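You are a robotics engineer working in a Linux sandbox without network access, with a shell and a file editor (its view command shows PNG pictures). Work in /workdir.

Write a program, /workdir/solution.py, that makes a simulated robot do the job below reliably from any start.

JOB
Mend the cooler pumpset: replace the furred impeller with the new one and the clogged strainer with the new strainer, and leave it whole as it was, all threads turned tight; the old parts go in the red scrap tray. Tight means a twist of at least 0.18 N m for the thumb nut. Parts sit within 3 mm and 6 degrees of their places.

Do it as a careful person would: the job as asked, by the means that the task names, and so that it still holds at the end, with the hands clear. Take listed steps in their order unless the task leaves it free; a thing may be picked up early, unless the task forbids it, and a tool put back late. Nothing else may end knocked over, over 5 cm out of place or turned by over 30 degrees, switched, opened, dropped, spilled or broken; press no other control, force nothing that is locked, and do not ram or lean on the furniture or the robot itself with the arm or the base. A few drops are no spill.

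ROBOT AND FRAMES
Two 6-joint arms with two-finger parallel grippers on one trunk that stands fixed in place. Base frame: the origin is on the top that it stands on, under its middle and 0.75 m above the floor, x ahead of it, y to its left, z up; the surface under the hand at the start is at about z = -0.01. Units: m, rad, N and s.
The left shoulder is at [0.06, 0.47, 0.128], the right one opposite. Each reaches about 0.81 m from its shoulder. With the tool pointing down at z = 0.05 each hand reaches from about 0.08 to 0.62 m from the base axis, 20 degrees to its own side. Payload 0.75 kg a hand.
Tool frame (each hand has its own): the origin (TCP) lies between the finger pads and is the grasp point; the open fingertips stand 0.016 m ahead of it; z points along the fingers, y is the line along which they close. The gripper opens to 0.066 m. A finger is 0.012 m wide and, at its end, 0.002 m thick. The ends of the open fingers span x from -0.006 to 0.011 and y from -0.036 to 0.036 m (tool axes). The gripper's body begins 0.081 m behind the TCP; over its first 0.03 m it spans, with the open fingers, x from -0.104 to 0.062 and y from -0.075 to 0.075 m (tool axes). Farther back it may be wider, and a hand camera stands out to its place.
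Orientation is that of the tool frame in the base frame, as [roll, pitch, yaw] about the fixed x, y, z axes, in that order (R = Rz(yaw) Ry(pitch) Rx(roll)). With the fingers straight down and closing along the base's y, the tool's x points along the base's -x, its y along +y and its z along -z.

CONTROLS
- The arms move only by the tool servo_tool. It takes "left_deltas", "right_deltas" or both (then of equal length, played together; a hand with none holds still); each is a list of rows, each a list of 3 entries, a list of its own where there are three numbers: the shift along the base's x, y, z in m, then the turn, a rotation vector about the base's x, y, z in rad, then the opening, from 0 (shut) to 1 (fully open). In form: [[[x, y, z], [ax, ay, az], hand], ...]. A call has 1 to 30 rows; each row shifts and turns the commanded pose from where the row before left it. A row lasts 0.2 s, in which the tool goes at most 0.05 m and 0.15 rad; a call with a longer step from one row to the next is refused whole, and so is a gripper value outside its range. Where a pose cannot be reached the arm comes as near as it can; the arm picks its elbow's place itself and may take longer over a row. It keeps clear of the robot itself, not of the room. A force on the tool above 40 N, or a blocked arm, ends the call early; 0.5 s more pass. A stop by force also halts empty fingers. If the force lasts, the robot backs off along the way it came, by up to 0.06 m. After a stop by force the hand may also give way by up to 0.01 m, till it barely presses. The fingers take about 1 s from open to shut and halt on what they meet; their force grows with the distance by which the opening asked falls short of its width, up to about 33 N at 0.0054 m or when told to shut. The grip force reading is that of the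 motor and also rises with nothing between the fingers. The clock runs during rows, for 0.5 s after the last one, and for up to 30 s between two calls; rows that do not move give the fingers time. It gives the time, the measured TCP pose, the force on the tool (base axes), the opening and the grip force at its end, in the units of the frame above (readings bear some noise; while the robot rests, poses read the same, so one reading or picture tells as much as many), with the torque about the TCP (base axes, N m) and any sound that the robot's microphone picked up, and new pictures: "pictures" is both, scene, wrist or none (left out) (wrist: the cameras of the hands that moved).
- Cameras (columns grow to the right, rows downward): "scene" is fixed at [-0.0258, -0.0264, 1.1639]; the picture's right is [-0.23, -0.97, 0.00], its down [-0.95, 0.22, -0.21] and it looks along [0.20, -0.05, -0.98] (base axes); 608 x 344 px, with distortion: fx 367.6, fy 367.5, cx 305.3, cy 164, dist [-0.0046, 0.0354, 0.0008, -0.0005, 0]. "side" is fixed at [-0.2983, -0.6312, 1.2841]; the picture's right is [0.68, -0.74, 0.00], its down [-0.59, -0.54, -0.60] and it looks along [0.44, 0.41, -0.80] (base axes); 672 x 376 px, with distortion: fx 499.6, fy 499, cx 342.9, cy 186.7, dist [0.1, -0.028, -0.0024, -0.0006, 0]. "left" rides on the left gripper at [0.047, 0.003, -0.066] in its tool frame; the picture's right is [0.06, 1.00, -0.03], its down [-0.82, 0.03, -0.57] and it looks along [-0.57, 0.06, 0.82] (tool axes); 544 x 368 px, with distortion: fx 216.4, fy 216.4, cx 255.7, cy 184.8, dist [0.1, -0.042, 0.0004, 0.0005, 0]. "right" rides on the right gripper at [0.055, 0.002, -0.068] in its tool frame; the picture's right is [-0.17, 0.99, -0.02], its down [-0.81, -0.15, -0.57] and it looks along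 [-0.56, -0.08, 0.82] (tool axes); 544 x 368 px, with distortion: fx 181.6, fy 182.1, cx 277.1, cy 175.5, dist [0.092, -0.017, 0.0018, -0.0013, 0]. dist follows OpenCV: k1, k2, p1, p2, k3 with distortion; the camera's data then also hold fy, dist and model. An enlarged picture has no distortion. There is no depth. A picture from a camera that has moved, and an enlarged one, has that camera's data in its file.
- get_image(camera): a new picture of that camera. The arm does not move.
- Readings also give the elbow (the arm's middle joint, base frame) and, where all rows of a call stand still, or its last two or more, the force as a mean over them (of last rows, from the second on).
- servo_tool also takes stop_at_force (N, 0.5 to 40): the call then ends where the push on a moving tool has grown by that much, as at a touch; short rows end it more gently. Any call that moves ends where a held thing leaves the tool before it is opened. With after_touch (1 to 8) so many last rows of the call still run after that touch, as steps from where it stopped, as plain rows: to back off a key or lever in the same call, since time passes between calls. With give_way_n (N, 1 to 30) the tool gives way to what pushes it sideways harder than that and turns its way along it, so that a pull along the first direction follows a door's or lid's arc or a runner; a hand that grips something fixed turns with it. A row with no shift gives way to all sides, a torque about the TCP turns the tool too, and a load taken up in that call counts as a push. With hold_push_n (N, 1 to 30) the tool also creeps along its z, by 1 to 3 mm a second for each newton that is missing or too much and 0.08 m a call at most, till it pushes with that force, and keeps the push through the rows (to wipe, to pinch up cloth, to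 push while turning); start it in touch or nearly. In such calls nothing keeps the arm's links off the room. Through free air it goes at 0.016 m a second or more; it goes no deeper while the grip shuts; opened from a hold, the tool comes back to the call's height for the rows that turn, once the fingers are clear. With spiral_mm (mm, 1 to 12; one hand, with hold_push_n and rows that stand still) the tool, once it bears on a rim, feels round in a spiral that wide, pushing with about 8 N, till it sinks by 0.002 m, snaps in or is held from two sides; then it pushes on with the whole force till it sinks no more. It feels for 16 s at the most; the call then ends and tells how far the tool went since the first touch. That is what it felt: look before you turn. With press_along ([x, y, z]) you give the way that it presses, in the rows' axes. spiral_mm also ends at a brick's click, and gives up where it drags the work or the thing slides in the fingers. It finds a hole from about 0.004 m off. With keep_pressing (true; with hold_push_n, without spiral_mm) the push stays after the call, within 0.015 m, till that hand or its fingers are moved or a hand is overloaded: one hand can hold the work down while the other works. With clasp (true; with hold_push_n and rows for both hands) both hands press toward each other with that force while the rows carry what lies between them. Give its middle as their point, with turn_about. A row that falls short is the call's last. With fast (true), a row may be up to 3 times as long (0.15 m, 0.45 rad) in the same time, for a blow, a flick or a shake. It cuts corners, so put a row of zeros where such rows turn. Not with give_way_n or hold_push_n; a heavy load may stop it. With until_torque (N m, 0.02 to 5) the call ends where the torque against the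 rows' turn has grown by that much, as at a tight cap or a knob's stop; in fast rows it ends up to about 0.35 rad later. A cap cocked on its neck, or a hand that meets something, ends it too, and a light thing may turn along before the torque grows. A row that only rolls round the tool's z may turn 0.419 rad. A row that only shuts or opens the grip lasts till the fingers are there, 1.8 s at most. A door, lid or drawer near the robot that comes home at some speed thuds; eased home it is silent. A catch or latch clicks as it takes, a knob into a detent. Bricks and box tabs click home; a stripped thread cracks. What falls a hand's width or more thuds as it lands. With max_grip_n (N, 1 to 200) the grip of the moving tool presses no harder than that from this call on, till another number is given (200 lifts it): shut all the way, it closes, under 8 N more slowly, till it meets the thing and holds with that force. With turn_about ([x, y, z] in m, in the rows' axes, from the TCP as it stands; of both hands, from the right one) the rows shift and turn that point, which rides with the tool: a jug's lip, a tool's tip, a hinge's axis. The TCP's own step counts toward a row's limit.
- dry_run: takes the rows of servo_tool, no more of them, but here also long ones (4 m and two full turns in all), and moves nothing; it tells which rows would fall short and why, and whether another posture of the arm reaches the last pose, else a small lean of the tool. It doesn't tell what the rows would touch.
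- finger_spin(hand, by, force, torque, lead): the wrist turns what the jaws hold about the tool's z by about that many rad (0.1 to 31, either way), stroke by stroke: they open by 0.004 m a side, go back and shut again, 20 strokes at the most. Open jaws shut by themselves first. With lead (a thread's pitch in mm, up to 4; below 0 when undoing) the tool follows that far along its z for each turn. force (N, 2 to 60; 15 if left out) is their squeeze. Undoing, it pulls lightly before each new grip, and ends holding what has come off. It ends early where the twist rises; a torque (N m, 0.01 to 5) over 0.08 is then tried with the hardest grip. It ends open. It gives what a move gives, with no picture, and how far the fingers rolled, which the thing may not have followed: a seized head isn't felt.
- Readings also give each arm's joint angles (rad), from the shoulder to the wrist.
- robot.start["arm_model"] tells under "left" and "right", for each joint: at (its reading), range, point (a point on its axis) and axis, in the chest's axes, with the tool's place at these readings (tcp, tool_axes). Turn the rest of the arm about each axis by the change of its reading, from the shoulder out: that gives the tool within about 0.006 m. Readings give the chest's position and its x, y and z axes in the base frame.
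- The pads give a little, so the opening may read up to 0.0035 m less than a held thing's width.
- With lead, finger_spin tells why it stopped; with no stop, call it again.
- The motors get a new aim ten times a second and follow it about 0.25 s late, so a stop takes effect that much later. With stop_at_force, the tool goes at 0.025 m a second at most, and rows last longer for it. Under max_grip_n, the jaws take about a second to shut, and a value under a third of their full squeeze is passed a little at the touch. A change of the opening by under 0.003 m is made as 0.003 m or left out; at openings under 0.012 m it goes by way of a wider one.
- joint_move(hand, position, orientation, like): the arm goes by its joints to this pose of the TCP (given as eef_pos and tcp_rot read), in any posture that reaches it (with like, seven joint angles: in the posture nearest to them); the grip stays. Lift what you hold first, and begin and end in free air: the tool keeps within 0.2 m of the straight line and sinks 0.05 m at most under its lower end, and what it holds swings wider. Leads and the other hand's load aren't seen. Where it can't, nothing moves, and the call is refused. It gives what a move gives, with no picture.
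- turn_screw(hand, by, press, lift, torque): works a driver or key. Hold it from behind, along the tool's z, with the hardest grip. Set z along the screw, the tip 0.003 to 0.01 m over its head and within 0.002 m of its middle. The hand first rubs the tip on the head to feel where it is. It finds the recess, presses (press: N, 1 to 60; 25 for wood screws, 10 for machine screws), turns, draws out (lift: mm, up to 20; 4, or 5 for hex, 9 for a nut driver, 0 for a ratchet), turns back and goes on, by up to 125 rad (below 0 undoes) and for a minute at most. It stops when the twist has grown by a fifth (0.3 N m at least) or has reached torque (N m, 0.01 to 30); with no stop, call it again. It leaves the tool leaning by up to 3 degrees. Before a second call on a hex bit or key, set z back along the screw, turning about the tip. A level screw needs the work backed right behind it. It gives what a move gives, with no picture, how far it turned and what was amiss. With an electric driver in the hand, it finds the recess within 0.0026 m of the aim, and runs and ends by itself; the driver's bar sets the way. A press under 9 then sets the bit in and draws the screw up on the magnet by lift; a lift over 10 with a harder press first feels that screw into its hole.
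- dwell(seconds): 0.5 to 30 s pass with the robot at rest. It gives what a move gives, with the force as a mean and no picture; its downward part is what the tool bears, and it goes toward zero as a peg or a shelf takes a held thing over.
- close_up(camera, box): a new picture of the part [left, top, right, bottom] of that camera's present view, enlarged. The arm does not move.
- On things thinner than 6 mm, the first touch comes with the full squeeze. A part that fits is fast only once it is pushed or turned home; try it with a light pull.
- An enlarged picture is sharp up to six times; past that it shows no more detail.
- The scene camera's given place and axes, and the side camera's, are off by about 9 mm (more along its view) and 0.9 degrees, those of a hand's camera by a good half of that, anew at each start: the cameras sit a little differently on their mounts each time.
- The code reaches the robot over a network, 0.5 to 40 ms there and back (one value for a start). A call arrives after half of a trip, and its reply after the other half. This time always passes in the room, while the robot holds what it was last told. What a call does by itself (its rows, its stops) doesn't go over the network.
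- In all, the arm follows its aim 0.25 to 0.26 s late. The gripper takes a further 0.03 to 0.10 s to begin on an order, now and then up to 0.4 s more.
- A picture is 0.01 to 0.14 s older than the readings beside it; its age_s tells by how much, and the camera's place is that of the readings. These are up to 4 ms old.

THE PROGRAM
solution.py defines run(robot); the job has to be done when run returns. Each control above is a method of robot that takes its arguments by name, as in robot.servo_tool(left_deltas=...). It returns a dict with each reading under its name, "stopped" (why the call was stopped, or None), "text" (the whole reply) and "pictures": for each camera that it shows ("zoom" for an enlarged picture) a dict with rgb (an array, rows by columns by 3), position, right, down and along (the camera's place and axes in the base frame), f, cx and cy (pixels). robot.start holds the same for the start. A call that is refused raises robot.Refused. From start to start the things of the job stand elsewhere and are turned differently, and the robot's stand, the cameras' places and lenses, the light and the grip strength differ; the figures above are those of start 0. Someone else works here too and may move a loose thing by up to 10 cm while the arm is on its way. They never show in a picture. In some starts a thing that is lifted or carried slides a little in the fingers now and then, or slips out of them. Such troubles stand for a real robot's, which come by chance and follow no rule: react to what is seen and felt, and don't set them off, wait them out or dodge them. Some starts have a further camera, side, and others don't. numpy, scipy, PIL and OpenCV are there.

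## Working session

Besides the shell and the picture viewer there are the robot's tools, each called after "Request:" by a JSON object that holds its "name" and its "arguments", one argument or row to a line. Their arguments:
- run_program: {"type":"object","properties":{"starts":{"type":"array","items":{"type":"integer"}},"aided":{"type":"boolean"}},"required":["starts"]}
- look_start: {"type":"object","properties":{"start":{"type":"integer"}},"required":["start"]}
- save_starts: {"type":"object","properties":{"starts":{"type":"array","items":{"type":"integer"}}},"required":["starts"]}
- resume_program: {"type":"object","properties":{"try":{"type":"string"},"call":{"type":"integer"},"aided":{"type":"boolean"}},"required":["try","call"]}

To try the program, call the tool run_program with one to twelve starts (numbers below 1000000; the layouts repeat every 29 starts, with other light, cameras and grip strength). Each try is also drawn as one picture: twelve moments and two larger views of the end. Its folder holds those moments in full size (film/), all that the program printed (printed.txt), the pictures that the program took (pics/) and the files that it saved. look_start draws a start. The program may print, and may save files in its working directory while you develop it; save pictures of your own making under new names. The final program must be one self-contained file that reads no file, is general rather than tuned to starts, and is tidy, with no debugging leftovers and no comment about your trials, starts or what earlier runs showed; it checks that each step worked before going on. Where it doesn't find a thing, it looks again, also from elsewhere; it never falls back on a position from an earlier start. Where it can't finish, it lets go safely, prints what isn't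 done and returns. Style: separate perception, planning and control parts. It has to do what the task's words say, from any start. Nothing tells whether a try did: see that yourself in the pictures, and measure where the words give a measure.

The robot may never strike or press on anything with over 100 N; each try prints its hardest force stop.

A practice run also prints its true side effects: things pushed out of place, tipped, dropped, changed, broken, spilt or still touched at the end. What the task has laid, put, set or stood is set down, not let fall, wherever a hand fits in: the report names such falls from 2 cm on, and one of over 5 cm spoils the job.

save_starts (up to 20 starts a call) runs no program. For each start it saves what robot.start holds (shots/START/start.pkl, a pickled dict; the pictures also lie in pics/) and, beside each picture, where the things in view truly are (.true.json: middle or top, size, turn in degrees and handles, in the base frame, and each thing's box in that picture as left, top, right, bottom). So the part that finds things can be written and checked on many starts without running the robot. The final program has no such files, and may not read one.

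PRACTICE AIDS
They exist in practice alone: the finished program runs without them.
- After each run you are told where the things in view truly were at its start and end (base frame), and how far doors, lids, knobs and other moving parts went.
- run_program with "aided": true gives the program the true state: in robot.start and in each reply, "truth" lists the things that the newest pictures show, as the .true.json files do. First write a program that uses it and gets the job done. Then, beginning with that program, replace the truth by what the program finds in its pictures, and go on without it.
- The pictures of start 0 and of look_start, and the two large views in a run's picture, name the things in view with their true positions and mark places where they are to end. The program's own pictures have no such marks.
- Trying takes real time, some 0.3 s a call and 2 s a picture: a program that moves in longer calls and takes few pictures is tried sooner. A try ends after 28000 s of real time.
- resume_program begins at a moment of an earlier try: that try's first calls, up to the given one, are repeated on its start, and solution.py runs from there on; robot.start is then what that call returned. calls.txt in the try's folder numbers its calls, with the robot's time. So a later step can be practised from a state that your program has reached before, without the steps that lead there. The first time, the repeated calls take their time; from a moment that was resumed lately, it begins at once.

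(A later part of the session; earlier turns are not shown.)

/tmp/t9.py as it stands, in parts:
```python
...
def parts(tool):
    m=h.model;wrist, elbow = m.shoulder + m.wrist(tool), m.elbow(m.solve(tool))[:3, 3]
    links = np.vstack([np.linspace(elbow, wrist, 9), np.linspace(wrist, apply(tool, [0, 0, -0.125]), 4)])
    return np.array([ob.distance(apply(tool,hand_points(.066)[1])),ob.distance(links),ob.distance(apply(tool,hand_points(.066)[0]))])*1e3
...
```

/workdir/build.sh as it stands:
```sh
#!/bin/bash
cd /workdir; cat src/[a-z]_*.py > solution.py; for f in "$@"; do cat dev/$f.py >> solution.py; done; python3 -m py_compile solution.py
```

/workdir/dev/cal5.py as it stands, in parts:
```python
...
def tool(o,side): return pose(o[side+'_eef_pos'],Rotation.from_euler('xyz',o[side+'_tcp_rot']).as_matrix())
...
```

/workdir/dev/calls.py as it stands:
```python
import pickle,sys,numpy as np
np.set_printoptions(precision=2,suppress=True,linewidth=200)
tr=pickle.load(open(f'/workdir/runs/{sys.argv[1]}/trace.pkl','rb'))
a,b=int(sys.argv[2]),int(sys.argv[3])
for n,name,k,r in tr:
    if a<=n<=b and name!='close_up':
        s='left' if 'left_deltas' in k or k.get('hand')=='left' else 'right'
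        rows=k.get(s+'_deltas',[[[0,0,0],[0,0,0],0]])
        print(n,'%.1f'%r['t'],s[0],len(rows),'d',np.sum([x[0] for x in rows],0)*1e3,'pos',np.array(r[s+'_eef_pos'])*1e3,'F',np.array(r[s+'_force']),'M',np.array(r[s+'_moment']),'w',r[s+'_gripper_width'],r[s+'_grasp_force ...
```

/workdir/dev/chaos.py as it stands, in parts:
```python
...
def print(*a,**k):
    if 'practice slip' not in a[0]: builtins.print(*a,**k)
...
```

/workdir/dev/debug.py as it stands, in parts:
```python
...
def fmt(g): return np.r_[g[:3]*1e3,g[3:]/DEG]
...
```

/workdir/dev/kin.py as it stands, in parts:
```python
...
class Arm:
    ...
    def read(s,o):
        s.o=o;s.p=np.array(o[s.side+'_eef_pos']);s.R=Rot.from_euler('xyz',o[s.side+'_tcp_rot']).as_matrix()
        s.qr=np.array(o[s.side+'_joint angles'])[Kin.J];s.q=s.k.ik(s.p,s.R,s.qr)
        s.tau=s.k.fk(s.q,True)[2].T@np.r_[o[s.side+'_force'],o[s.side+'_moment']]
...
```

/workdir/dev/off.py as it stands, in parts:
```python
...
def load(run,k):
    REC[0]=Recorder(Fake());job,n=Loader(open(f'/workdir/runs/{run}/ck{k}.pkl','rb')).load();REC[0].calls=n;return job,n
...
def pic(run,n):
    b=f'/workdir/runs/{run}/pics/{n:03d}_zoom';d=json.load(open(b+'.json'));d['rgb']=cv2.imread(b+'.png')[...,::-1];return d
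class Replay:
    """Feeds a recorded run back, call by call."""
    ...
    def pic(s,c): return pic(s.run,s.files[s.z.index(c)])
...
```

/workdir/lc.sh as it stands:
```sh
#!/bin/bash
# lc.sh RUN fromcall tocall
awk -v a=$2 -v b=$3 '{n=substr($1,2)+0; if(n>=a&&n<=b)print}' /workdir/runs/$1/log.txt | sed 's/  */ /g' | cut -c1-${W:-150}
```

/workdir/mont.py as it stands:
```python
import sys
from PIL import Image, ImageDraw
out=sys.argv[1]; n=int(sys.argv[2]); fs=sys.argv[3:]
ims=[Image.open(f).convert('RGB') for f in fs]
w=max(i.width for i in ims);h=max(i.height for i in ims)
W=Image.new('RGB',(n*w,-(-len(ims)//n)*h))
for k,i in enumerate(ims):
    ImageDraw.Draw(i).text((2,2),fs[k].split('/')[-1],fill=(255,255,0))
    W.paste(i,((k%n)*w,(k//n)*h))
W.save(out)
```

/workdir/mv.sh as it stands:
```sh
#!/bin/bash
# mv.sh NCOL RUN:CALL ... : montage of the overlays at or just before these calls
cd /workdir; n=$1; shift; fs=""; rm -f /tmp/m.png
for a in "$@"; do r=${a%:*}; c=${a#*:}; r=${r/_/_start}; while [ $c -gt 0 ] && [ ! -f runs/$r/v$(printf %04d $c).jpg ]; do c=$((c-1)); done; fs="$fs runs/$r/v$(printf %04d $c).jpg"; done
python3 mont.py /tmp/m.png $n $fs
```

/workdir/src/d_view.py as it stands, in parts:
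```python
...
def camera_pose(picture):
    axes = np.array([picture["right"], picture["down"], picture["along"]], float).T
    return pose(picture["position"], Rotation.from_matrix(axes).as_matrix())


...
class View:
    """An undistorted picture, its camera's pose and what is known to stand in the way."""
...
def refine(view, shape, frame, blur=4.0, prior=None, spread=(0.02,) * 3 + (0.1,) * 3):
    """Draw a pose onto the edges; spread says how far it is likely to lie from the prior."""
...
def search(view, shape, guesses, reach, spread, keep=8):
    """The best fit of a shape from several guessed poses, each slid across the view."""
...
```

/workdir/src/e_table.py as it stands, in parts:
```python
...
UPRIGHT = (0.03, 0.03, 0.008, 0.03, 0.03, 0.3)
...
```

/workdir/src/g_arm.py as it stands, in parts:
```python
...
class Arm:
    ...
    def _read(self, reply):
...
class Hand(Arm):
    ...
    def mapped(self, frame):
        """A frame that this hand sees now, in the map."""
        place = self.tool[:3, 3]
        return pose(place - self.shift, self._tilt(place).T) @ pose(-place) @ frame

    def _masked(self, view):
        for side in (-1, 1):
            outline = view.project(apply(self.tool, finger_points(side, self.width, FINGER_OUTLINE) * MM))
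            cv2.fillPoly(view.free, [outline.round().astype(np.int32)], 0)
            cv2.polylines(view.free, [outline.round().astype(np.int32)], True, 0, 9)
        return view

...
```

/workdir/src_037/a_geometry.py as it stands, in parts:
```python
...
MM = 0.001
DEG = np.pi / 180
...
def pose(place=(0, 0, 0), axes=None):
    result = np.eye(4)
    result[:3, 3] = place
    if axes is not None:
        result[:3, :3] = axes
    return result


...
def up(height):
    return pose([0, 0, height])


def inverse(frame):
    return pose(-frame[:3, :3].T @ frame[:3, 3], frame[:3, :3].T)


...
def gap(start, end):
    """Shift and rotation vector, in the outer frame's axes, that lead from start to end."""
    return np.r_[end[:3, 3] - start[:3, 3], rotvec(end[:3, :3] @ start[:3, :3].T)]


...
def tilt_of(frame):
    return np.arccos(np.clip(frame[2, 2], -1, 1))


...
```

```bash
cd /workdir && sed -i '/^SHAFT_TOP/d' src/c_parts.py && ls runs | tail -30 && ./lc.sh 037_start23 40 75 2>/dev/null || true; ls runs | grep 037
```

```text
035_start7
036_start0
036_start1
036_start2
036_start3
036_start4
036_start5
036_start6
036_start7
037_start14
037_start15
037_start16
037_start17
037_start18
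037_start19
037_start20
037_start21
037_start22
037_start23
037_start24
037_start63
038_start14
039_start22
039_start23
039_start41
039_start72
039_start8
039_start95
040_start8
041_start8
[40 73] watch_mounted 0.78 0.78 rise 1.75 [ 0.31 -0.01 0. 0.38 -0.23 -0. ] tool [-3.4 2.79 66.45] [-0.3 -0.51] w 0.0329
[43 77] roll 2.706 cmd 2.704 twist -0.03 False
[47 82] close_on 23.2 of 24.2 hold [ 0.37 -1.66 47.04] [0.28 0.43]
[48 85] roll -2.695 cmd -2.701 twist -0.02 False
[49 85] watch_mounted 0.75 0.79 rise 3.39 [0.56 0.13 0. 0.16 0.14 0.01] tool [-0.04 -0.08 46.01] [-0.36 -0.04] w 0.0232
[51 90] roll 2.699 cmd 2.699 twist 0.01 False
[55 95] close_on 23.2 of 24.2 hold [-0.04 -0.85 42.81] [-0.23 -0.19]
[56 98] roll -2.695 cmd -2.707 twist -0.04 False
[57 98] watch_mounted 0.74 0.80 rise 4.15 [ 0.54 0.12 0. 0.28 0.23 -0. ] tool [ 0.32 0.32 43.05] [-0.65 -0.56] w 0.0232
[59 104] !! servo_tool ['stopped in row 16 (right hand): the arm was blocked (hand on something outside); the commanded pose is now the measured one']
[59 104] roll 1.989 cmd 2.075 twist 1.24 True
[60 105] !! servo_tool ['stopped in row 4 (right hand): the arm was blocked (hand on something outside); the commanded pose is now the measured one']
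[60 105] !! TROUBLE the right arm was stopped on its way ['remove_nut', 'unscrew', 'grip_nut', 'settle', 'glide']
[72 128] watch_mounted 0.67 0.83 rise 2.66 [-0.34 -0.08 0. 0.34 -0.6 -0. ] tool [-3.42 0.96 94.25] [0.84 1.39] w 0.0332
037_start14
037_start15
037_start16
037_start17
037_start18
037_start19
037_start20
037_start21
037_start22
037_start23
037_start24
037_start63
```

```bash
cd /workdir && python3 dev/calls.py 037_start23 41 62 q; python3 - <<'E'
import pickle,numpy as np
np.set_printoptions(precision=4,suppress=True,linewidth=200)
tr=pickle.load(open('/workdir/runs/037_start23/trace.pkl','rb'))
for n,name,k,r in tr:
    if n in (51,59):
        print(n,{a:b for a,b in k.items() if 'deltas' not in a})
        for row in k['right_deltas']: print(np.array(row[0])*1e3,np.array(row[1]),row[2])
        print(r['text'])
E
```

```text
41 74.5 r 2 d [ 3.02 -1.81  5.85] pos [345.9 -27.4 201.6] F [-13.1 -18.1  -8.4] M [ 0.27 -0.23 -0.04] w 0.0329 0.0 q [0.965, 0.682, 0.628, 0.086, 1.824, 2.712]
42 75.7 r 3 d [0. 0. 0.] pos [346.1 -27.4 202.5] F [-14.  -19.8  -9.1] M [ 0.2  -0.24  0.  ] w 0.0329 0.1 q [0.965, 0.682, 0.625, 0.086, 1.826, 2.712]
43 76.8 r 3 d [-0.76 -0.74 11.49] pos [346.6 -27.  210.2] F [-2.5 -3.3  0.8] M [-0.26  0.21  0.  ] w 0.0329 0.0 q [0.965, 0.686, 0.592, 0.086, 1.843, 2.705]
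44 78.1 r 4 d [ -4.47  -2.14 -13.87] pos [344.6 -28.6 181.4] F [16.7 22.2  7.6] M [-0.22  0.21  0.01] w 0.0329 0.0 q [0.965, 0.632, 0.787, 0.086, 1.703, 2.7]
45 79.1 r 2 d [-0.6   0.83 -3.19] pos [345.2 -27.8 179.9] F [14.8 21.5  6.3] M [-0.27  0.15  0.04] w 0.0329 0.1 q [0.965, 0.63, 0.792, 0.086, 1.696, 2.707]
46 80.0 r 2 d [  0.75   1.21 -10.69] pos [344.5 -27.1 178. ] F [ 9.6 12.6  5.7] M [-0.26  0.24  0.07] w 0.0329 0.3 q [0.967, 0.632, 0.799, 0.086, 1.691, 2.71]
47 81.6 r 3 d [0. 0. 0.] pos [345.9 -28.8 180.6] F [-1.9 -6.8 -0.7] M [ 0.07 -0.18 -0.08] w 0.0232 15.6 q [0.967, 0.63, 0.792, 0.079, 1.7, 2.709]
48 85.1 r 15 d [-0.   -0.    0.01] pos [345.8 -28.7 181.7] F [ -5.1 -11.3  -0.6] M [ 0.43 -0.11 -0.05] w 0.0232 16.0 q [0.963, 0.637, 0.778, 0.086, 1.71, -2.697]
50 86.6 r 3 d [0. 0. 0.] pos [344.6 -29.2 181.4] F [ -7.2 -11.4  -6.5] M [ 0.25 -0.21 -0.08] w 0.0332 0.1 q [0.965, 0.637, 0.778, 0.086, 1.716, -2.698]
51 90.3 r 16 d [-0.62 -1.44  1.46] pos [343.5 -30.2 177.6] F [-5.8 -9.7 -7.6] M [ 0.27 -0.15 -0.02] w 0.0332 0.0 q [0.965, 0.637, 0.791, 0.087, 1.712, 2.698]
52 91.3 r 2 d [1.87 1.47 4.69] pos [345.1 -28.4 185.2] F [3.2 3.5 2.3] M [-0.18  0.24  0.03] w 0.0332 0.1 q [0.965, 0.637, 0.766, 0.086, 1.721, 2.695]
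53 92.2 r 2 d [-0.35 -0.47 -5.38] pos [345.5 -28.3 180.5] F [ 7.5 10.3  4.6] M [-0.19  0.18  0.02] w 0.0332 0.0 q [0.965, 0.637, 0.78, 0.082, 1.709, 2.681]
54 93.2 r 2 d [ 0.28  0.06 -0.7 ] pos [345.5 -28.3 180.5] F [ 8.2 10.6  6. ] M [-0.17  0.21  0.  ] w 0.0332 0.1 q [0.967, 0.637, 0.78, 0.082, 1.709, 2.681]
55 94.9 r 3 d [0. 0. 0.] pos [346.  -28.3 178.5] F [-13.  -19.1  -9.1] M [ 0.28 -0.32 -0.02] w 0.0232 15.3 q [0.965, 0.637, 0.787, 0.082, 1.703, 2.676]
56 98.5 r 15 d [ 0.    0.   -0.02] pos [346.4 -28.4 179.6] F [-11.8 -18.  -10. ] M [ 0.32 -0.17 -0.07] w 0.0232 15.8 q [0.963, 0.649, 0.764, 0.084, 1.723, -2.697]
58 99.9 r 3 d [0. 0. 0.] pos [345.1 -27.7 178.9] F [ 9.3 13.9  6.4] M [-0.25  0.21 -0.03] w 0.0332 0.1 q [0.967, 0.649, 0.764, 0.084, 1.723, -2.698]
59 103.7 r 16 d [-0.39  0.6  -1.61] pos [333.1 -23.9 172.2] F [ 3.8 -1.2 -1.9] M [0.33 1.17 1.26] w 0.0335 0.8 q [0.983, 0.649, 0.787, 0.103, 1.721, 1.988]
60 105.0 r 8 d [ 9.93 -4.83 18.77] pos [333.5 -24.2 172.6] F [ -4.7 -12.4  -8.3] M [0.42 0.81 0.89] w 0.0335 2.2 q [0.976, 0.639, 0.806, 0.117, 1.703, 1.972]
61 106.0 l 2 d [-1.95 -1.36  1.39] pos [286.8 521.1 282.3] F [7.  0.8 4. ] M [ 0.12 -0.07  0.04] w 0.066 0.1 q [-0.227, -0.403, 1.791, 0.005, 1.752, -0.225]
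62 107.1 l 3 d [0. 0. 0.] pos [286.8 521.1 282.3] F [5.8 0.3 3.5] M [ 0.14 -0.07  0.02] w 0.066 0.0 q [-0.227, -0.403, 1.791, 0.007, 1.752, -0.225]
51 {}
[-0.6212 -1.442   1.4592] [-0.0082  0.0075  0.001 ] 0.5023621253803974
[0. 0. 0.] [-0.023   0.0312 -0.3838] 0.5023621253803974
[ 0. -0.  0.] [-0.023   0.0312 -0.3838] 0.5023621253803974
[ 0.  0. -0.] [-0.023   0.0312 -0.3838] 0.5023621253803974
[0. 0. 0.] [-0.023   0.0312 -0.3838] 0.5023621253803974
[0. 0. 0.] [-0.023   0.0312 -0.3838] 0.5023621253803974
[0. 0. 0.] [-0.023   0.0312 -0.3838] 0.5023621253803974
[0. 0. 0.] [-0.023   0.0312 -0.3838] 0.5023621253803974
[0. 0. 0.] [-0.023   0.0312 -0.3838] 0.5023621253803974
[0. 0. 0.] [-0.023   0.0312 -0.3838] 0.5023621253803974
[0. 0. 0.] [-0.023   0.0312 -0.3838] 0.5023621253803974
[0. 0. 0.] [-0.023   0.0312 -0.3838] 0.5023621253803974
[0. 0. 0.] [-0.023   0.0312 -0.3838] 0.5023621253803974
[0. 0. 0.] [-0.023   0.0312 -0.3838] 0.5023621253803974
[0. 0. 0.] [-0.023   0.0312 -0.3838] 0.5023621253803974
[0. 0. 0.] [0. 0. 0.] 0.5023621253803974
t: 90.3
left_eef_pos: [0.2867, 0.5214, 0.2823]
left_tcp_rot: [-3.138, 0.005, -3.14]
left_force: [-6.6, -2.2, -5.7]
left_moment: [-0.04, -0.02, -0.01]
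left_gripper_width: 0.066
left_grasp_force: 0.0
left_joint angles: [-0.227, -0.405, 0.0, 1.791, 0.005, 1.752, -0.225]
left_elbow: [-0.0019, 0.456, 0.427]
right_eef_pos: [0.3435, -0.0302, 0.1776]
right_tcp_rot: [-3.065, -0.038, 1.419]
right_force: [-5.8, -9.7, -7.6]
right_moment: [0.27, -0.15, -0.02]
right_gripper_width: 0.0332
right_grasp_force: 0.0
right_joint angles: [0.965, 0.637, 0.0, 0.791, 0.087, 1.712, 2.698]
right_elbow: [0.1891, -0.284, 0.334]
right joints allow a turn about the tool's z of: [0.349, -5.76]
chest position: [0.0, 0.0002, 0.1281]
chest axes: [[1.0, 0.0, 0.0], [0.0, 1.0, 0.0], [0.0, 0.0, 1.0]]
59 {}
[-0.3902  0.6016 -1.6116] [-0.0084  0.0069  0.0026] 0.5023621253803974
[0. 0. 0.] [-0.0237  0.0291 -0.3839] 0.5023621253803974
[ 0.  0. -0.] [-0.0237  0.0291 -0.3839] 0.5023621253803974
[0. 0. 0.] [-0.0237  0.0291 -0.3839] 0.5023621253803974
[0. 0. 0.] [-0.0237  0.0291 -0.3839] 0.5023621253803974
[0. 0. 0.] [-0.0237  0.0291 -0.3839] 0.5023621253803974
[0. 0. 0.] [-0.0237  0.0291 -0.3839] 0.5023621253803974
[0. 0. 0.] [-0.0237  0.0291 -0.3839] 0.5023621253803974
[0. 0. 0.] [-0.0237  0.0291 -0.3839] 0.5023621253803974
[0. 0. 0.] [-0.0237  0.0291 -0.3839] 0.5023621253803974
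[0. 0. 0.] [-0.0237  0.0291 -0.3839] 0.5023621253803974
[0. 0. 0.] [-0.0237  0.0291 -0.3839] 0.5023621253803974
[0. 0. 0.] [-0.0237  0.0291 -0.3839] 0.5023621253803974
[0. 0. 0.] [-0.0237  0.0291 -0.3839] 0.5023621253803974
[0. 0. 0.] [-0.0237  0.0291 -0.3839] 0.5023621253803974
[0. 0. 0.] [0. 0. 0.] 0.5023621253803974
t: 103.7
left_eef_pos: [0.2868, 0.5214, 0.2823]
left_tcp_rot: [-3.138, 0.005, -3.14]
left_force: [-0.3, -0.2, -0.7]
left_moment: [-0.01, -0.11, -0.01]
left_gripper_width: 0.066
left_grasp_force: 0.0
left_joint angles: [-0.227, -0.403, 0.0, 1.791, 0.005, 1.752, -0.225]
left_elbow: [-0.001, 0.456, 0.427]
right_eef_pos: [0.3331, -0.0239, 0.1722]
right_tcp_rot: [-3.086, -0.085, 2.148]
right_force: [3.8, -1.2, -1.9]
right_moment: [0.33, 1.17, 1.26]
right_gripper_width: 0.0335
right_grasp_force: 0.8
right_joint angles: [0.983, 0.649, 0.0, 0.787, 0.103, 1.721, 1.988]
right_elbow: [0.187, -0.2798, 0.3311]
right joints allow a turn about the tool's z of: [0.873, -5.061]
chest position: [0.0, 0.0002, 0.1281]
chest axes: [[1.0, 0.0, -0.0001], [0.0, 1.0, 0.0], [0.0001, 0.0, 1.0]]
stops so far: 1
stopped in row 16 (right hand): the arm was blocked (hand on something outside); the commanded pose is now the measured one
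```

```bash
cd /workdir && python3 dev/calls.py 037_start19 945 960 q; ./lc.sh 037_start19 930 960
```

```text
945 1213.7 l 3 d [ 0.01 -0.01 -0.08] pos [303.1   0.  180.6] F [-11.5  19.6  -8.9] M [ 0.23 -0.39  0.1 ] w 0.0236 33.2 q [1.08, 0.716, 0.639, 0.038, 1.815, -0.312]
946 1214.8 l 3 d [ 0.01 -0.01 -0.1 ] pos [303.3  -0.1 180.5] F [-12.1  19.6  -7.4] M [ 0.14 -0.32  0.09] w 0.0236 32.8 q [1.08, 0.723, 0.627, 0.037, 1.826, -0.614]
947 1215.9 l 3 d [ 0.01 -0.01 -0.12] pos [303.4   0.1 180.3] F [-11.   20.3  -8.1] M [ 0.01 -0.31  0.08] w 0.0236 33.1 q [1.08, 0.726, 0.621, 0.033, 1.829, -0.913]
948 1217.0 l 3 d [ 0.01 -0.02 -0.13] pos [303.5  -0.  180.2] F [-8.4 16.8 -6.5] M [0.32 0.01 0.1 ] w 0.0232 33.1 q [1.08, 0.726, 0.62, 0.033, 1.829, -1.215]
949 1218.1 l 3 d [ 0.01 -0.01 -0.12] pos [303.6  -0.1 180.1] F [-13.5  22.9  -9.5] M [0.47 0.06 0.06] w 0.0236 32.6 q [1.08, 0.728, 0.618, 0.033, 1.831, -1.513]
950 1219.2 l 3 d [ 0.01 -0.02 -0.13] pos [303.7  -0.3 180. ] F [  8.  -15.9  11.2] M [0.8  0.28 0.04] w 0.0236 33.4 q [1.084, 0.73, 0.614, 0.026, 1.833, -1.812]
951 1220.4 l 3 d [ 0.01 -0.02 -0.13] pos [303.8  -0.7 180.1] F [-8.2 15.  -4.9] M [0.78 0.03 0.08] w 0.0232 32.6 q [1.084, 0.731, 0.609, 0.024, 1.834, -2.114]
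952 1221.5 l 3 d [ 0.02 -0.02 -0.13] pos [303.8  -0.9 179.9] F [-0.7  0.1  1. ] M [0.43 0.14 0.07] w 0.0232 32.7 q [1.086, 0.723, 0.627, 0.021, 1.82, -2.412]
953 1222.6 l 3 d [ 0.01 -0.01 -0.12] pos [303.7  -1.1 179.7] F [  6.4 -16.5   7.9] M [ 0.7  -0.18  0.07] w 0.0232 32.9 q [1.086, 0.723, 0.627, 0.019, 1.819, -2.695]
955 1224.0 l 3 d [0. 0. 0.] pos [304.5  -2.9 178.9] F [ 11.4 -22.4   9.4] M [0.22 0.08 0.04] w 0.0344 0.1 q [1.086, 0.723, 0.63, 0.021, 1.806, -2.705]
956 1228.4 l 16 d [-0.61 -1.35 -5.06] pos [267.2 -18.  181.8] F [-2.1  6.1  1.3] M [-0.04 -0.32 -0.04] w 0.034 0.0 q [1.147, 0.717, 0.63, 0.061, 1.817, 2.566]
957 1229.5 l 4 d [38.58 21.34 31.15] pos [273.7 -16.3 193.1] F [-9.8 23.1 -9.8] M [-0.17 -0.16  0.03] w 0.0344 0.3 q [1.138, 0.668, 0.679, 0.051, 1.765, 2.623]
958 1230.5 l 2 d [0.89 1.64 8.59] pos [273.3 -15.6 193.8] F [-6.6 13.9 -9.1] M [-0.26 -0.21 -0.03] w 0.0344 0.0 q [1.138, 0.67, 0.675, 0.051, 1.77, 2.62]
959 1231.6 l 3 d [0. 0. 0.] pos [273.3 -15.6 193.8] F [-6.9 14.  -9.3] M [-0.24 -0.24  0.02] w 0.0344 0.1 q [1.138, 0.67, 0.675, 0.051, 1.77, 2.62]
960 1233.5 l 7 d [-1.74  4.42 50.03] pos [273.3 -15.6 232.3] F [ 1.3 -3.9 -3.1] M [-0.09 -0.14  0.07] w 0.0344 0.2 q [1.138, 0.689, 0.51, 0.054, 1.871, 2.623]
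[935 1202] close_on 23.6 of 25.9 hold [ 0.45 -1.5 38.81] [-1.09 0.92]
[936 1203] roll -2.390 cmd -2.384 twist 0.12 False
[937 1204] roll -2.087 cmd -2.084 twist 0.11 False
[938 1206] roll -1.786 cmd -1.784 twist 0.05 False
[939 1207] roll -1.487 cmd -1.484 twist 0.10 False
[940 1208] roll -1.187 cmd -1.184 twist 0.12 False
[941 1209] roll -0.883 cmd -0.884 twist 0.10 False
[942 1210] roll -0.589 cmd -0.584 twist 0.10 False
[943 1211] roll -0.288 cmd -0.284 twist 0.12 False
[944 1212] roll 0.011 cmd 0.016 twist 0.12 False
[945 1214] roll 0.311 cmd 0.316 twist 0.11 False
[946 1215] roll 0.613 cmd 0.616 twist 0.10 False
[947 1216] roll 0.911 cmd 0.916 twist 0.08 False
[948 1217] roll 1.214 cmd 1.216 twist 0.11 False
[949 1218] roll 1.512 cmd 1.516 twist 0.08 False
[950 1219] roll 1.810 cmd 1.816 twist 0.07 False
[951 1220] roll 2.113 cmd 2.116 twist 0.11 False
[952 1222] roll 2.412 cmd 2.416 twist 0.08 False
[953 1223] roll 2.694 cmd 2.699 twist 0.09 False
[954 1223] watch_mounted 0.66 0.71 rise 1.32 [-0.21 -0.33 -0. 0.18 0.25 -0. ] tool [-0.04 0.04 37.37] [-1.26 2.37] w 0.0232
[956 1228] !! servo_tool ['stopped in row 16 (left hand): the arm was blocked (hand on something outside); the commanded pose is now the measured one'
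[956 1228] roll -2.566 cmd -2.569 twist -0.04 True
[957 1230] !! servo_tool ['stopped in row 4 (left hand): the force on the tool passed its limit at 40 N (the readings are from after the stop); the co
[957 1230] !! TROUBLE the left arm was stopped on its way ['fasten_nut', 'screw_down', 'grip_nut', 'settle', 'glide']
```

```bash
cd /workdir && W=200 ./lc.sh 037_start23 815 860; echo; W=200 ./lc.sh 037_start19 190 215; echo; W=200 ./lc.sh 037_start19 535 570
```

```text
[815 1067] roll -1.529 cmd -1.515 twist 0.10 False
[816 1068] roll -1.241 cmd -1.215 twist 0.33 False
[817 1069] roll -1.183 cmd -1.155 twist 0.27 False
[818 1071] roll -1.120 cmd -1.095 twist 0.28 False
[819 1072] roll -1.063 cmd -1.035 twist 0.29 False
[820 1073] roll -1.002 cmd -0.975 twist 0.32 False
[821 1074] roll -0.945 cmd -0.915 twist 0.41 False
[822 1074] watch_mounted 0.65 0.73 rise 0.02 [-0.5 -0.32 0. -0.58 -0.23 0. ] tool [ 0.35 -0.57 45.94] [-0.78 -0.56] w 0.0229
[825 1078] ===== 11 put the left nut on
[832 1084] spot_part left nut True 0.72 [326.26 58.55 12.9 80.41]
[832 1084] !! TROUBLE the left nut is out of reach ['<module>', 'run', 'attempt', 'move', 'plan']
[839 1091] spot_part left nut True 0.59 [318.45 58.82 13.67 82.31]
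[839 1091] !! TROUBLE the left nut is out of reach ['<module>', 'run', 'attempt', 'move', 'plan']
[846 1097] spot_part left nut True 0.63 [329.72 60.23 12.89 80.38]
[846 1097] !! TROUBLE the left nut is out of reach ['<module>', 'run', 'attempt', 'move', 'plan']
[854 1103] spot_part left nut True 0.64 [211.13 194.05 -5.91 0.78]
[854 1103] plan left nut left cost 0.0 slant 0 to pump [0.35 0.07] yaw -2
[857 1111] watch_loose 0.71 [ 1.65 -4.34 9.98 -0.17 0.94 -7.33] map [208.13 186.2 4.1 ]
[859 1113] watch_loose 0.63 [-0.69 -2.74 -6.64 0.56 0.36 1.07] map [208.59 184.34 -2.47]

[199 306] feed left 13.1 F [ 2.1 -2.6 19. ] err [ -1.75 0.5 -13.14 0.34 0.24 -0.02]
[203 309] !! TROUBLE the left nut is not where it was ['attempt', 'remove_nut', 'park', 'set_down', 'watch_loose']
[209 322] ===== 3 scrap the clogged strainer
[211 322] plan clogged strainer left cost 4.1 slant 12 to tray [0.19 0.23] yaw -9
[215 336] watch_mounted 0.78 0.81 rise -0.41 [-0.69 -0.49 -0. -0.1 -0.22 -0.02] tool [-2.39 0.62 79.96] [ 9.8 -9.15] w 0.066

[537 687] feed left 16.8 F [ 4.3 9.9 12.1] err [ 0.3 -0.4 -16.8 -0.13 -0.01 0.27]
[538 687] watch_held 0.77 0.71 hold [ 0.63 0.56 30.42] [-2.04 -0.92] rel [-0.48 0.68 0.95] tilt [0.64 1.09] yaw -1.6
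[542 691] watch_mounted 0.85 0.75 rise -0.30 [ 0.11 0.24 0. 0.19 -0.21 -0.7 ] tool [ 1.48 2.05 59.69] [ 0.32 -3.37] w 0.066
[542 691] ===== 9 put the right nut on
[546 698] spot_part right nut True 0.83 [ 226.28 -228.29 -5.88 0.89]
[546 698] plan right nut right cost 0.0 slant 0 to pump [ 0.31 -0.11] yaw 1
[549 706] !! TROUBLE the right nut is not where it was ['move', 'carry_out', 'pick_up', 'approach', 'watch_loose']
[559 718] spot_part right nut True 0.80 [ 302.21 -247.78 1.28 79.01]
[559 718] plan right nut right cost 33.7 slant -81 to table [ 0.18 -0.2 ] yaw -45
[563 741] watch_loose 0.75 [-5.47 -4.67 -1.88 0.11 0.8 3.26] map [ 295.46 -248.25 0.92]
[565 742] watch_loose 0.74 [-4.67 2.97 -0.19 -0.81 -3.92 1.55] map [ 294.14 -247.63 1.4 ]
```

```bash
cd /workdir && ./mv.sh 3 037_23:828 037_23:832 037_23:854 037_19:203 037_19:549 037_19:559; grep -n "left nut\|watch_loose" runs/037_start23/log.txt | head -8 | cut -c1-160; ls runs/037_start23/v08[2-5]*
```

```text
58:[157 242] watch_loose 0.63 [-2.37  2.15  0.27  0.3  -0.05  0.31] map [ 302.44 -157.42   -4.86]
59:[157 242] ===== 2 take off the left nut
107:[267 411] watch_loose 0.63 [ 1.88  0.85 -1.05 -0.    0.96  0.22] map [208.48 184.12  -3.71]
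124:[319 481] watch_loose 0.85 [ 0.91  1.98 -0.02  0.16  0.48  0.05] map [374.57 237.5    0.56]
135:[362 532] watch_loose 0.85 [2.05 0.29 0.01 0.16 1.19 0.11] map [ 89.11 169.2   -1.55]
149:[416 595] watch_loose 0.75 [ 1.74  1.94  0.04 -0.14  0.71 -0.15] map [422.58 293.68   1.75]
154:[426 609] watch_loose 0.83 [ 3.84  9.34  2.76 -0.15  0.26 -3.86] map [ 350.87 -247.84   -3.54]
155:[429 612] watch_loose 0.80 [ 1.73 -3.34 -0.22 -0.21  0.05 -0.17] map [ 351.05 -248.24   -3.29]
runs/037_start23/v0822.jpg
runs/037_start23/v0827.jpg
runs/037_start23/v0828.jpg
runs/037_start23/v0829.jpg
runs/037_start23/v0830.jpg
runs/037_start23/v0831.jpg
runs/037_start23/v0832.jpg
runs/037_start23/v0837.jpg
runs/037_start23/v0838.jpg
runs/037_start23/v0839.jpg
runs/037_start23/v0844.jpg
runs/037_start23/v0845.jpg
runs/037_start23/v0846.jpg
runs/037_start23/v0851.jpg
runs/037_start23/v0852.jpg
runs/037_start23/v0853.jpg
runs/037_start23/v0854.jpg
runs/037_start23/v0857.jpg
runs/037_start23/v0859.jpg
```

View /tmp/m.png

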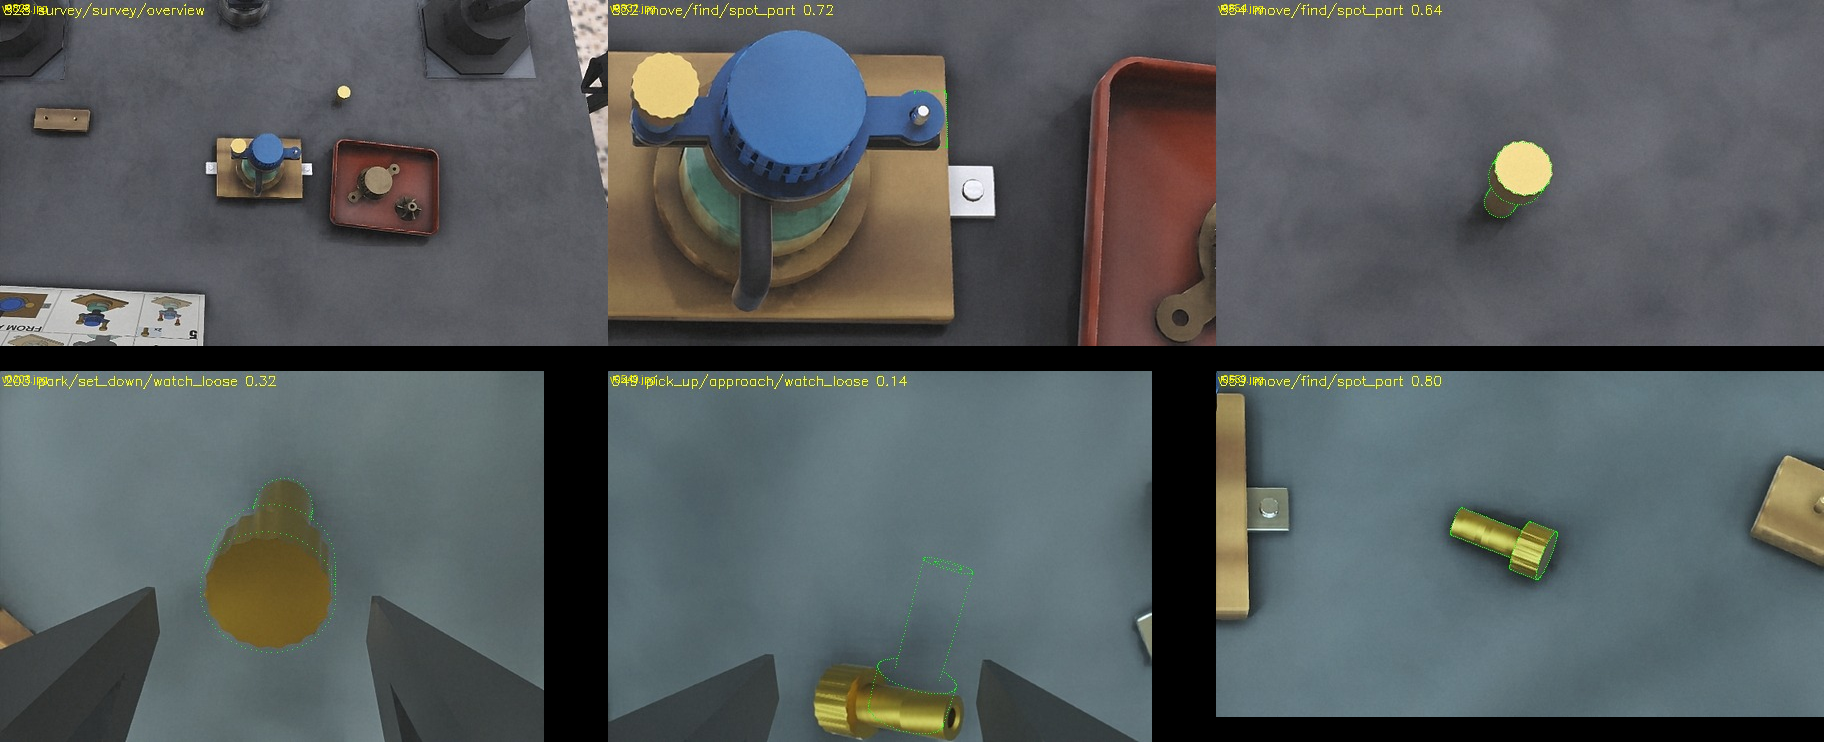

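```bash
cd /workdir && cat dev/off.py; cat dev/smoke.py; ./mv.sh 3 037_23:829 037_23:830 037_23:831; grep -h "spot_part\|gauge_scale" runs/037_*/log.txt | grep -i "nut\|gauge" | cut -c1-110 | tr -s ' ' | awk '{printf "%s | ", $0} NR%2==0{print ""}'
```

```text
import os,json,sys
os.chdir('/tmp/w');exec(open('/workdir/solution.py').read())
class Fake:
    Refused=KeyError;start={}
def load(run,k):
    REC[0]=Recorder(Fake());job,n=Loader(open(f'/workdir/runs/{run}/ck{k}.pkl','rb')).load();REC[0].calls=n;return job,n
Loader.find_class=lambda s,m,n: globals()[n] if not m.startswith(('numpy','builtins','scipy','copyreg','collections')) and n in globals() else (KeyError if n=='Refused' else pickle.Unpickler.find_class(s,m,n))
def pic(run,n):
    b=f'/workdir/runs/{run}/pics/{n:03d}_zoom';d=json.load(open(b+'.json'));d['rgb']=cv2.imread(b+'.png')[...,::-1];return d
class Replay:
    """Feeds a recorded run back, call by call."""
    class Refused(Exception): pass
    def __init__(s,run,start=None,n=0):
        s.run=run;s.tr={c:(nm,a,r) for c,nm,a,r in pickle.load(open(f'/workdir/runs/{run}/trace.pkl','rb'))};s.n=n
        s.z=[c for c,(nm,a,r) in s.tr.items() if nm=='close_up']
        s.files=sorted([int(f.split('_')[0]) for f in os.listdir(f'/workdir/runs/{run}/pics') if f.endswith('zoom.png')])
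        s.start=pickle.load(open(f'/workdir/shots/{start}/start.pkl','rb')) if start is not None else {}
    def pic(s,c): return pic(s.run,s.files[s.z.index(c)])
    def __getattr__(s,name):
        def call(**k):
            if s.tr[s.n+1][0]==name: s.n+=1
            elif name!='close_up':
                while s.tr[s.n+1][0]!=name: s.n+=1
                s.n+=1
            r=dict(s.tr[s.n][2])
            if name=='close_up': r['pictures']={'zoom':s.pic(s.n)}
            return r
        return call
exec(open('/workdir/dev/off.py').read())
MAXT=1
run(Replay('033_start39',39))
print(''.join(open('log.txt').readlines()[-5:])[-700:])
[20 30] gauge_scale 1.0281 -> 1.0260 | [20 31] gauge_scale 1.1114 -> 1.1095 | 
[627 797] spot_part right nut True 0.75 [ 249.04 -260.95 -5.98 0.12] | [787 1004] spot_part left nut True 0.79 [249.22 135.38 -5.97 0.21] | 
[20 34] gauge_scale 1.0506 -> 1.0639 | [477 670] spot_part right nut True 0.80 [ 293.14 -211.16 -5.95 0.42] | 
[608 848] spot_part left nut True 0.80 [120.83 133.35 -5.97 0.21] | [20 34] gauge_scale 1.0148 -> 1.0190 | 
[479 669] spot_part right nut True 0.84 [ 267.13 -204.66 -5.34 5.27] | [629 869] spot_part left nut True 0.74 [218.1 158.32 -5.94 0.47] | 
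[20 30] gauge_scale 1.0332 -> 1.0437 | [587 801] spot_part right nut True 0.87 [ 268.84 -269.71 -5.92 0.59] | 
[740 994] spot_part left nut True 0.67 [ 173.24 -151.16 1.19 79.98] | [770 1046] spot_part left nut True 0.74 [ 73.47 -147.55 1.1 76.99] | 
[796 1090] spot_part left nut True 0.84 [ 257.81 -274.37 -5.9 0.75] | [20 33] gauge_scale 1.0576 -> 1.0605 | 
[546 698] spot_part right nut True 0.83 [ 226.28 -228.29 -5.88 0.89] | [559 718] spot_part right nut True 0.80 [ 302.21 -247.78 1.28 79.01] | 
[595 777] spot_part right nut True 0.68 [ 198.61 -194.55 1.23 77.59] | [625 823] spot_part right nut True 0.85 [ 329.55 -251.58 -5.87 0.97] | 
[808 1040] spot_part left nut True 0.85 [368.07 123.85 -5.84 1.23] | [20 34] gauge_scale 0.9635 -> 0.9728 | 
[574 782] spot_part right nut True 0.79 [ 327.71 -180.09 -5.87 1.06] | [734 996] spot_part left nut True 0.78 [228.21 156.89 -5.9 0.83] | 
[20 33] gauge_scale 1.0328 -> 1.0368 | [707 975] spot_part right nut True 0.76 [ 440.03 -212.62 -5.87 1.05] | 
[842 1154] spot_part left nut True 0.91 [202.97 90.88 -5.39 4.81] | [20 31] gauge_scale 0.9764 -> 0.9990 | 
[549 740] spot_part right nut True 0.76 [ 255.74 -129.16 -5.97 0.23] | [747 977] spot_part left nut True 0.79 [221.51 211.33 -5.96 0.35] | 
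[20 34] gauge_scale 1.0030 -> 0.9900 | [606 805] spot_part right nut True 0.58 [ 295.08 -157.72 -5.89 0.91] | 
[832 1084] spot_part left nut True 0.72 [326.26 58.55 12.9 80.41] | [839 1091] spot_part left nut True 0.59 [318.45 58.82 13.67 82.31] | 
[846 1097] spot_part left nut True 0.63 [329.72 60.23 12.89 80.38] | [854 1103] spot_part left nut True 0.64 [211.13 194.05 -5.91 0.78] | 
[20 30] gauge_scale 1.0547 -> 1.0580 | [573 754] spot_part right nut True 0.85 [ 61.72 166.46 -5.19 6.29] | 
[706 942] spot_part left nut True 0.74 [119.7 219.99 -5.92 0.65] | [20 33] gauge_scale 1.0960 -> 1.0951 | 
[573 707] spot_part right nut True 0.81 [ 238.23 -152.62 -5.28 5.42] | [754 928] spot_part left nut True 0.71 [290.66 219.42 -5.94 0.42] | 
```

View /tmp/m.png

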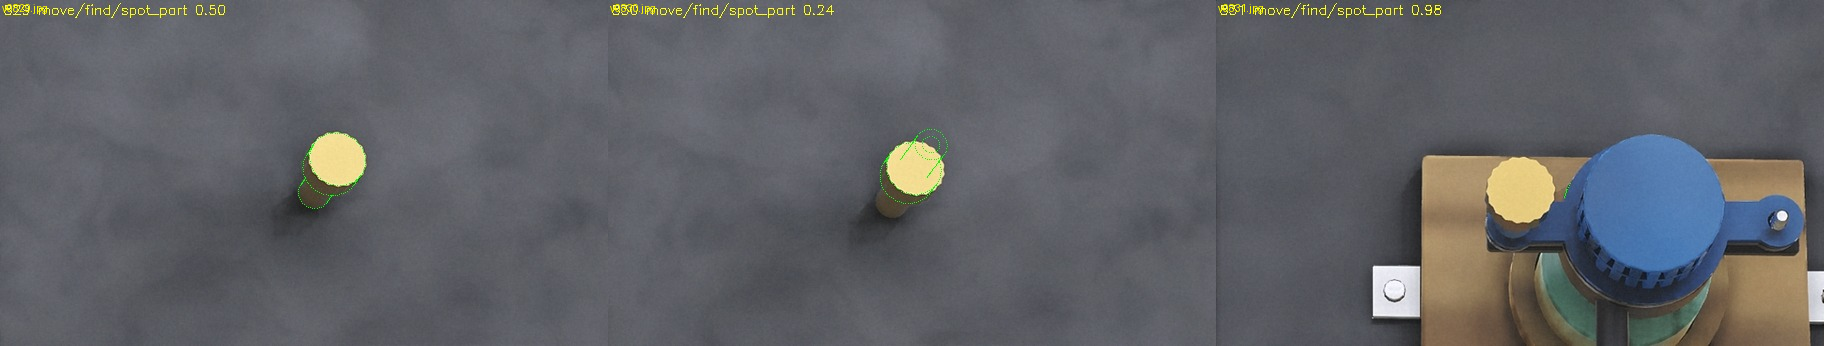

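```bash
cd /workdir && ls shots; ls runs/037_start23 | grep -v '^v0\|^v1' ; for r in runs/037_*; do echo $r $(grep gauge $r/log.txt | cut -d' ' -f4-) $(grep "close_on 2[2-7]" $r/log.txt | awk '{printf "%s/%s ",$4,$6}' | cut -c1-100); done; cat runs/037_start23/printed.txt | head
```

```text
0
1
10
11
12
13
14
2
3
39
4
42
5
6
7
8
9
calls.txt
ck0.pkl
ck1.pkl
ck10.pkl
ck11.pkl
ck12.pkl
ck13.pkl
ck2.pkl
ck3.pkl
ck4.pkl
ck5.pkl
ck6.pkl
ck7.pkl
ck8.pkl
ck9.pkl
film
film.png
log.txt
pics
printed.txt
solution.py
trace.pkl
runs/037_start14 1.0281 -> 1.0260 24.5/25.0 24.5/25.0 24.5/25.0 24.5/25.0 24.5/25.0 24.1/25.0 24.5/25.0 24.5/25.0 24.5/25.0 24.5/25.0
runs/037_start15 1.1114 -> 1.1095 26.6/27.1 26.6/27.1 26.2/27.1 26.6/27.1 26.6/27.1 26.2/27.1 26.6/27.1 26.6/27.1 26.9/27.1 26.6/27.1
runs/037_start16 1.0506 -> 1.0639 25.1/26.0 25.1/26.0 25.1/26.0 25.4/26.0 25.1/26.0 25.1/26.0 25.1/26.0 25.4/26.0 25.1/26.0 25.1/26.0
runs/037_start17 1.0148 -> 1.0190 23.8/24.9 24.2/24.9 24.2/24.9 23.8/24.9 24.2/24.9 24.2/24.9 23.8/24.9 24.2/24.9 23.8/24.9 24.2/24.9
runs/037_start18 1.0332 -> 1.0437 24.3/25.5 24.7/25.5 24.7/25.5 24.3/25.5 24.7/25.5 24.3/25.5 24.3/25.5 24.7/25.5 24.7/25.5 24.3/25.5
runs/037_start19 1.0576 -> 1.0605 24.8/25.9 25.2/25.9 25.2/25.9 25.2/25.9 25.2/25.9 25.6/25.9 25.2/25.9 25.2/25.9 25.2/25.9 25.6/25.9
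runs/037_start20 0.9635 -> 0.9728 22.5/23.7 23.1/23.7 23.1/23.7 23.1/23.7 23.1/23.7 22.8/23.7 23.1/23.7 22.8/23.7 23.1/23.7 23.1/23.7
runs/037_start21 1.0328 -> 1.0368 24.1/25.3 24.6/25.3 24.4/25.3 24.4/25.3 24.4/25.3 24.6/25.3 24.6/25.3 24.4/25.3 24.6/25.3 24.4/25.3
runs/037_start22 0.9764 -> 0.9990 22.7/24.4 23.5/24.4 23.5/24.4 23.5/24.4 23.5/24.4 23.5/24.4 23.5/24.4 23.2/24.4 23.5/24.4 23.5/24.4
runs/037_start23 1.0030 -> 0.9900 23.2/24.2 23.2/24.2 23.2/24.2 23.2/24.2 23.2/24.2 23.2/24.2 23.2/24.2 22.9/24.2 23.2/24.2 22.9/24.2
runs/037_start24 1.0547 -> 1.0580 25.0/25.8 25.0/25.8 25.0/25.8 25.0/25.8 25.0/25.8 25.0/25.8 25.0/25.8 25.0/25.8 24.6/25.8 25.0/25.8
runs/037_start63 1.0960 -> 1.0951 26.0/26.7 26.0/26.7 26.0/26.7 26.0/26.7 26.0/26.7 26.0/26.7 26.0/26.7 26.0/26.7 26.0/26.7 26.0/26.7
Trying to take off the right nut: the right arm was stopped on its way.
Trying to put the left nut on: the left nut is out of reach.
Trying to put the left nut on: the left nut is out of reach.
Trying to put the left nut on: the left nut is out of reach.
ALL DONE
```

```bash
cd /workdir && ./build.sh debug trace && cat > /tmp/t5.py <<'E'
exec(open('/workdir/dev/off.py').read())
job,n=load('037_start19',3)
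rp=Replay('037_start19')
nut=job.bench.parts['left nut']
for h in job.hands:
    if h.side==rp.tr[203][1]['camera']: hand=h
hand._read(rp.tr[203][2])
view=hand._masked(View(rp.pic(203),hand.tool@hand.mount))
print('grain',view.grain)
frame=inverse(hand.mapped(np.eye(4)))@nut.frame
print(frame[:3,3],tilt_of(frame)/DEG,nut.frame[:3,3])
for dz in range(-15,10,3):
    f=search(view,nut.shape,[up(dz*MM)@frame],0.012,UPRIGHT,5)
    print(dz,round(f.support,2),f.count,fmt(gap(frame,f.frame)))
job,n=load('037_start23',11);rp=Replay('037_start23');nut=job.bench.parts['left nut']
for c in (829,830,838,845,853,854):
    p=rp.pic(c);view=View(p,job.bench.scene.correction@camera_pose(p));print(c,'grain',view.grain)
    for dz in (-20,-10,0,10,20,30):
        g=pose([.211,.194,-.006+dz*MM])
        f=search(view,nut.shape,[g],0.025,UPRIGHT,5);f2=refine(view,nut.shape,g,4,spread=UPRIGHT)
        print('  ',dz,round(f.support,2),f.count,fmt(gap(g,f.frame)),round(f2.support,2),fmt(gap(g,f2.frame)))
E
python3 -W ignore /tmp/t5.py; python3 dev/calls.py 037_start19 185 203
```

```text
185 287.5 l 3 d [ 0.1  -0.46 10.62] pos [305.2  -1.3 221. ] F [-12.   24.1 -12.2] M [-0.26 -0.13 -0.02] w 0.0248 31.9 q 
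187 294.9 l 30 d [  57.71  128.2  -144.53] pos [360.2 126.1  83.8] F [ 1.  -1.3  4. ] M [ 0.21  0.11 -0.02] w 0.0248 31.7 q 
189 296.3 l 4 d [  2.68   1.31 -25.66] pos [364.7 126.6  56.9] F [ 2.  -2.1  4.6] M [0.28 0.16 0.  ] w 0.0248 31.2 q 
190 297.2 l 2 d [-2.27  0.33 -4.2 ] pos [362.8 128.1  52.6] F [ 3.2 -2.8  4.6] M [0.26 0.09 0.  ] w 0.0248 31.5 q 
191 298.1 l 2 d [ 0.   -0.02 -1.93] pos [363.1 127.5  50.5] F [ 2.3 -1.9  4.7] M [0.27 0.14 0.  ] w 0.0248 31.5 q 
192 299.0 l 2 d [-0.   -0.01 -1.99] pos [362.9 127.4  49.3] F [ 1.5 -2.3  5.5] M [ 0.27  0.15 -0.03] w 0.0248 31.6 q 
193 300.0 l 2 d [-0.   -0.01 -1.98] pos [363.1 127.7  47.4] F [ 2.5 -3.   5.1] M [ 0.28  0.14 -0.03] w 0.0248 31.5 q 
194 300.9 l 2 d [-0.   -0.01 -1.97] pos [362.9 127.4  45.4] F [ 2.9 -2.3  5.8] M [ 0.29  0.14 -0.03] w 0.0248 32.1 q 
195 301.8 l 2 d [-0.   -0.01 -1.99] pos [363.  127.5  42.7] F [ 1.7 -2.   3.9] M [ 0.29  0.14 -0.07] w 0.0248 32.0 q 
196 302.7 l 2 d [-0.   -0.01 -1.98] pos [362.9 127.6  42. ] F [ 1.9 -2.   9.2] M [ 0.37  0.23 -0.02] w 0.0248 31.7 q 
197 303.6 l 2 d [-0.   -0.02 -1.98] pos [363.  127.5  42. ] F [ 0.4  0.2 10.7] M [0.45 0.24 0.  ] w 0.0248 31.7 q 
198 304.6 l 2 d [-0.   -0.02 -1.97] pos [363.4 126.8  41.8] F [-0.5 -1.  10.9] M [0.42 0.23 0.  ] w 0.0248 32.0 q 
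199 305.5 l 2 d [-0.   -0.02 -1.98] pos [364.4 126.2  41.8] F [ 2.1 -2.6 19. ] M [ 0.47  0.25 -0.03] w 0.0248 32.0 q 
200 306.4 l 2 d [ 4.11 -2.56 15.84] pos [364.6 126.3  41.9] F [ 1.9 -1.3  2.2] M [0.11 0.17 0.02] w 0.0248 31.8 q 
201 307.7 l 3 d [0. 0. 0.] pos [364.6 126.3  41.9] F [ 0.4 -1.7  1. ] M [0.04 0.13 0.01] w 0.04 0.0 q 
202 309.2 l 5 d [ 0.82 -0.97 43.25] pos [364.9 126.4  72.3] F [-1.1  1.  -8.2] M [-0.15 -0.25 -0.01] w 0.04 0.1 q Traceback (most recent call last):
  File "/tmp/t5.py", line 7, in <module>
    hand._read(rp.tr[203][2])
    ~~~~~~~~~~^^^^^^^^^^^^^^^
  File "<string>", line 1224, in _read
KeyError: 'left_tcp_rot'
```

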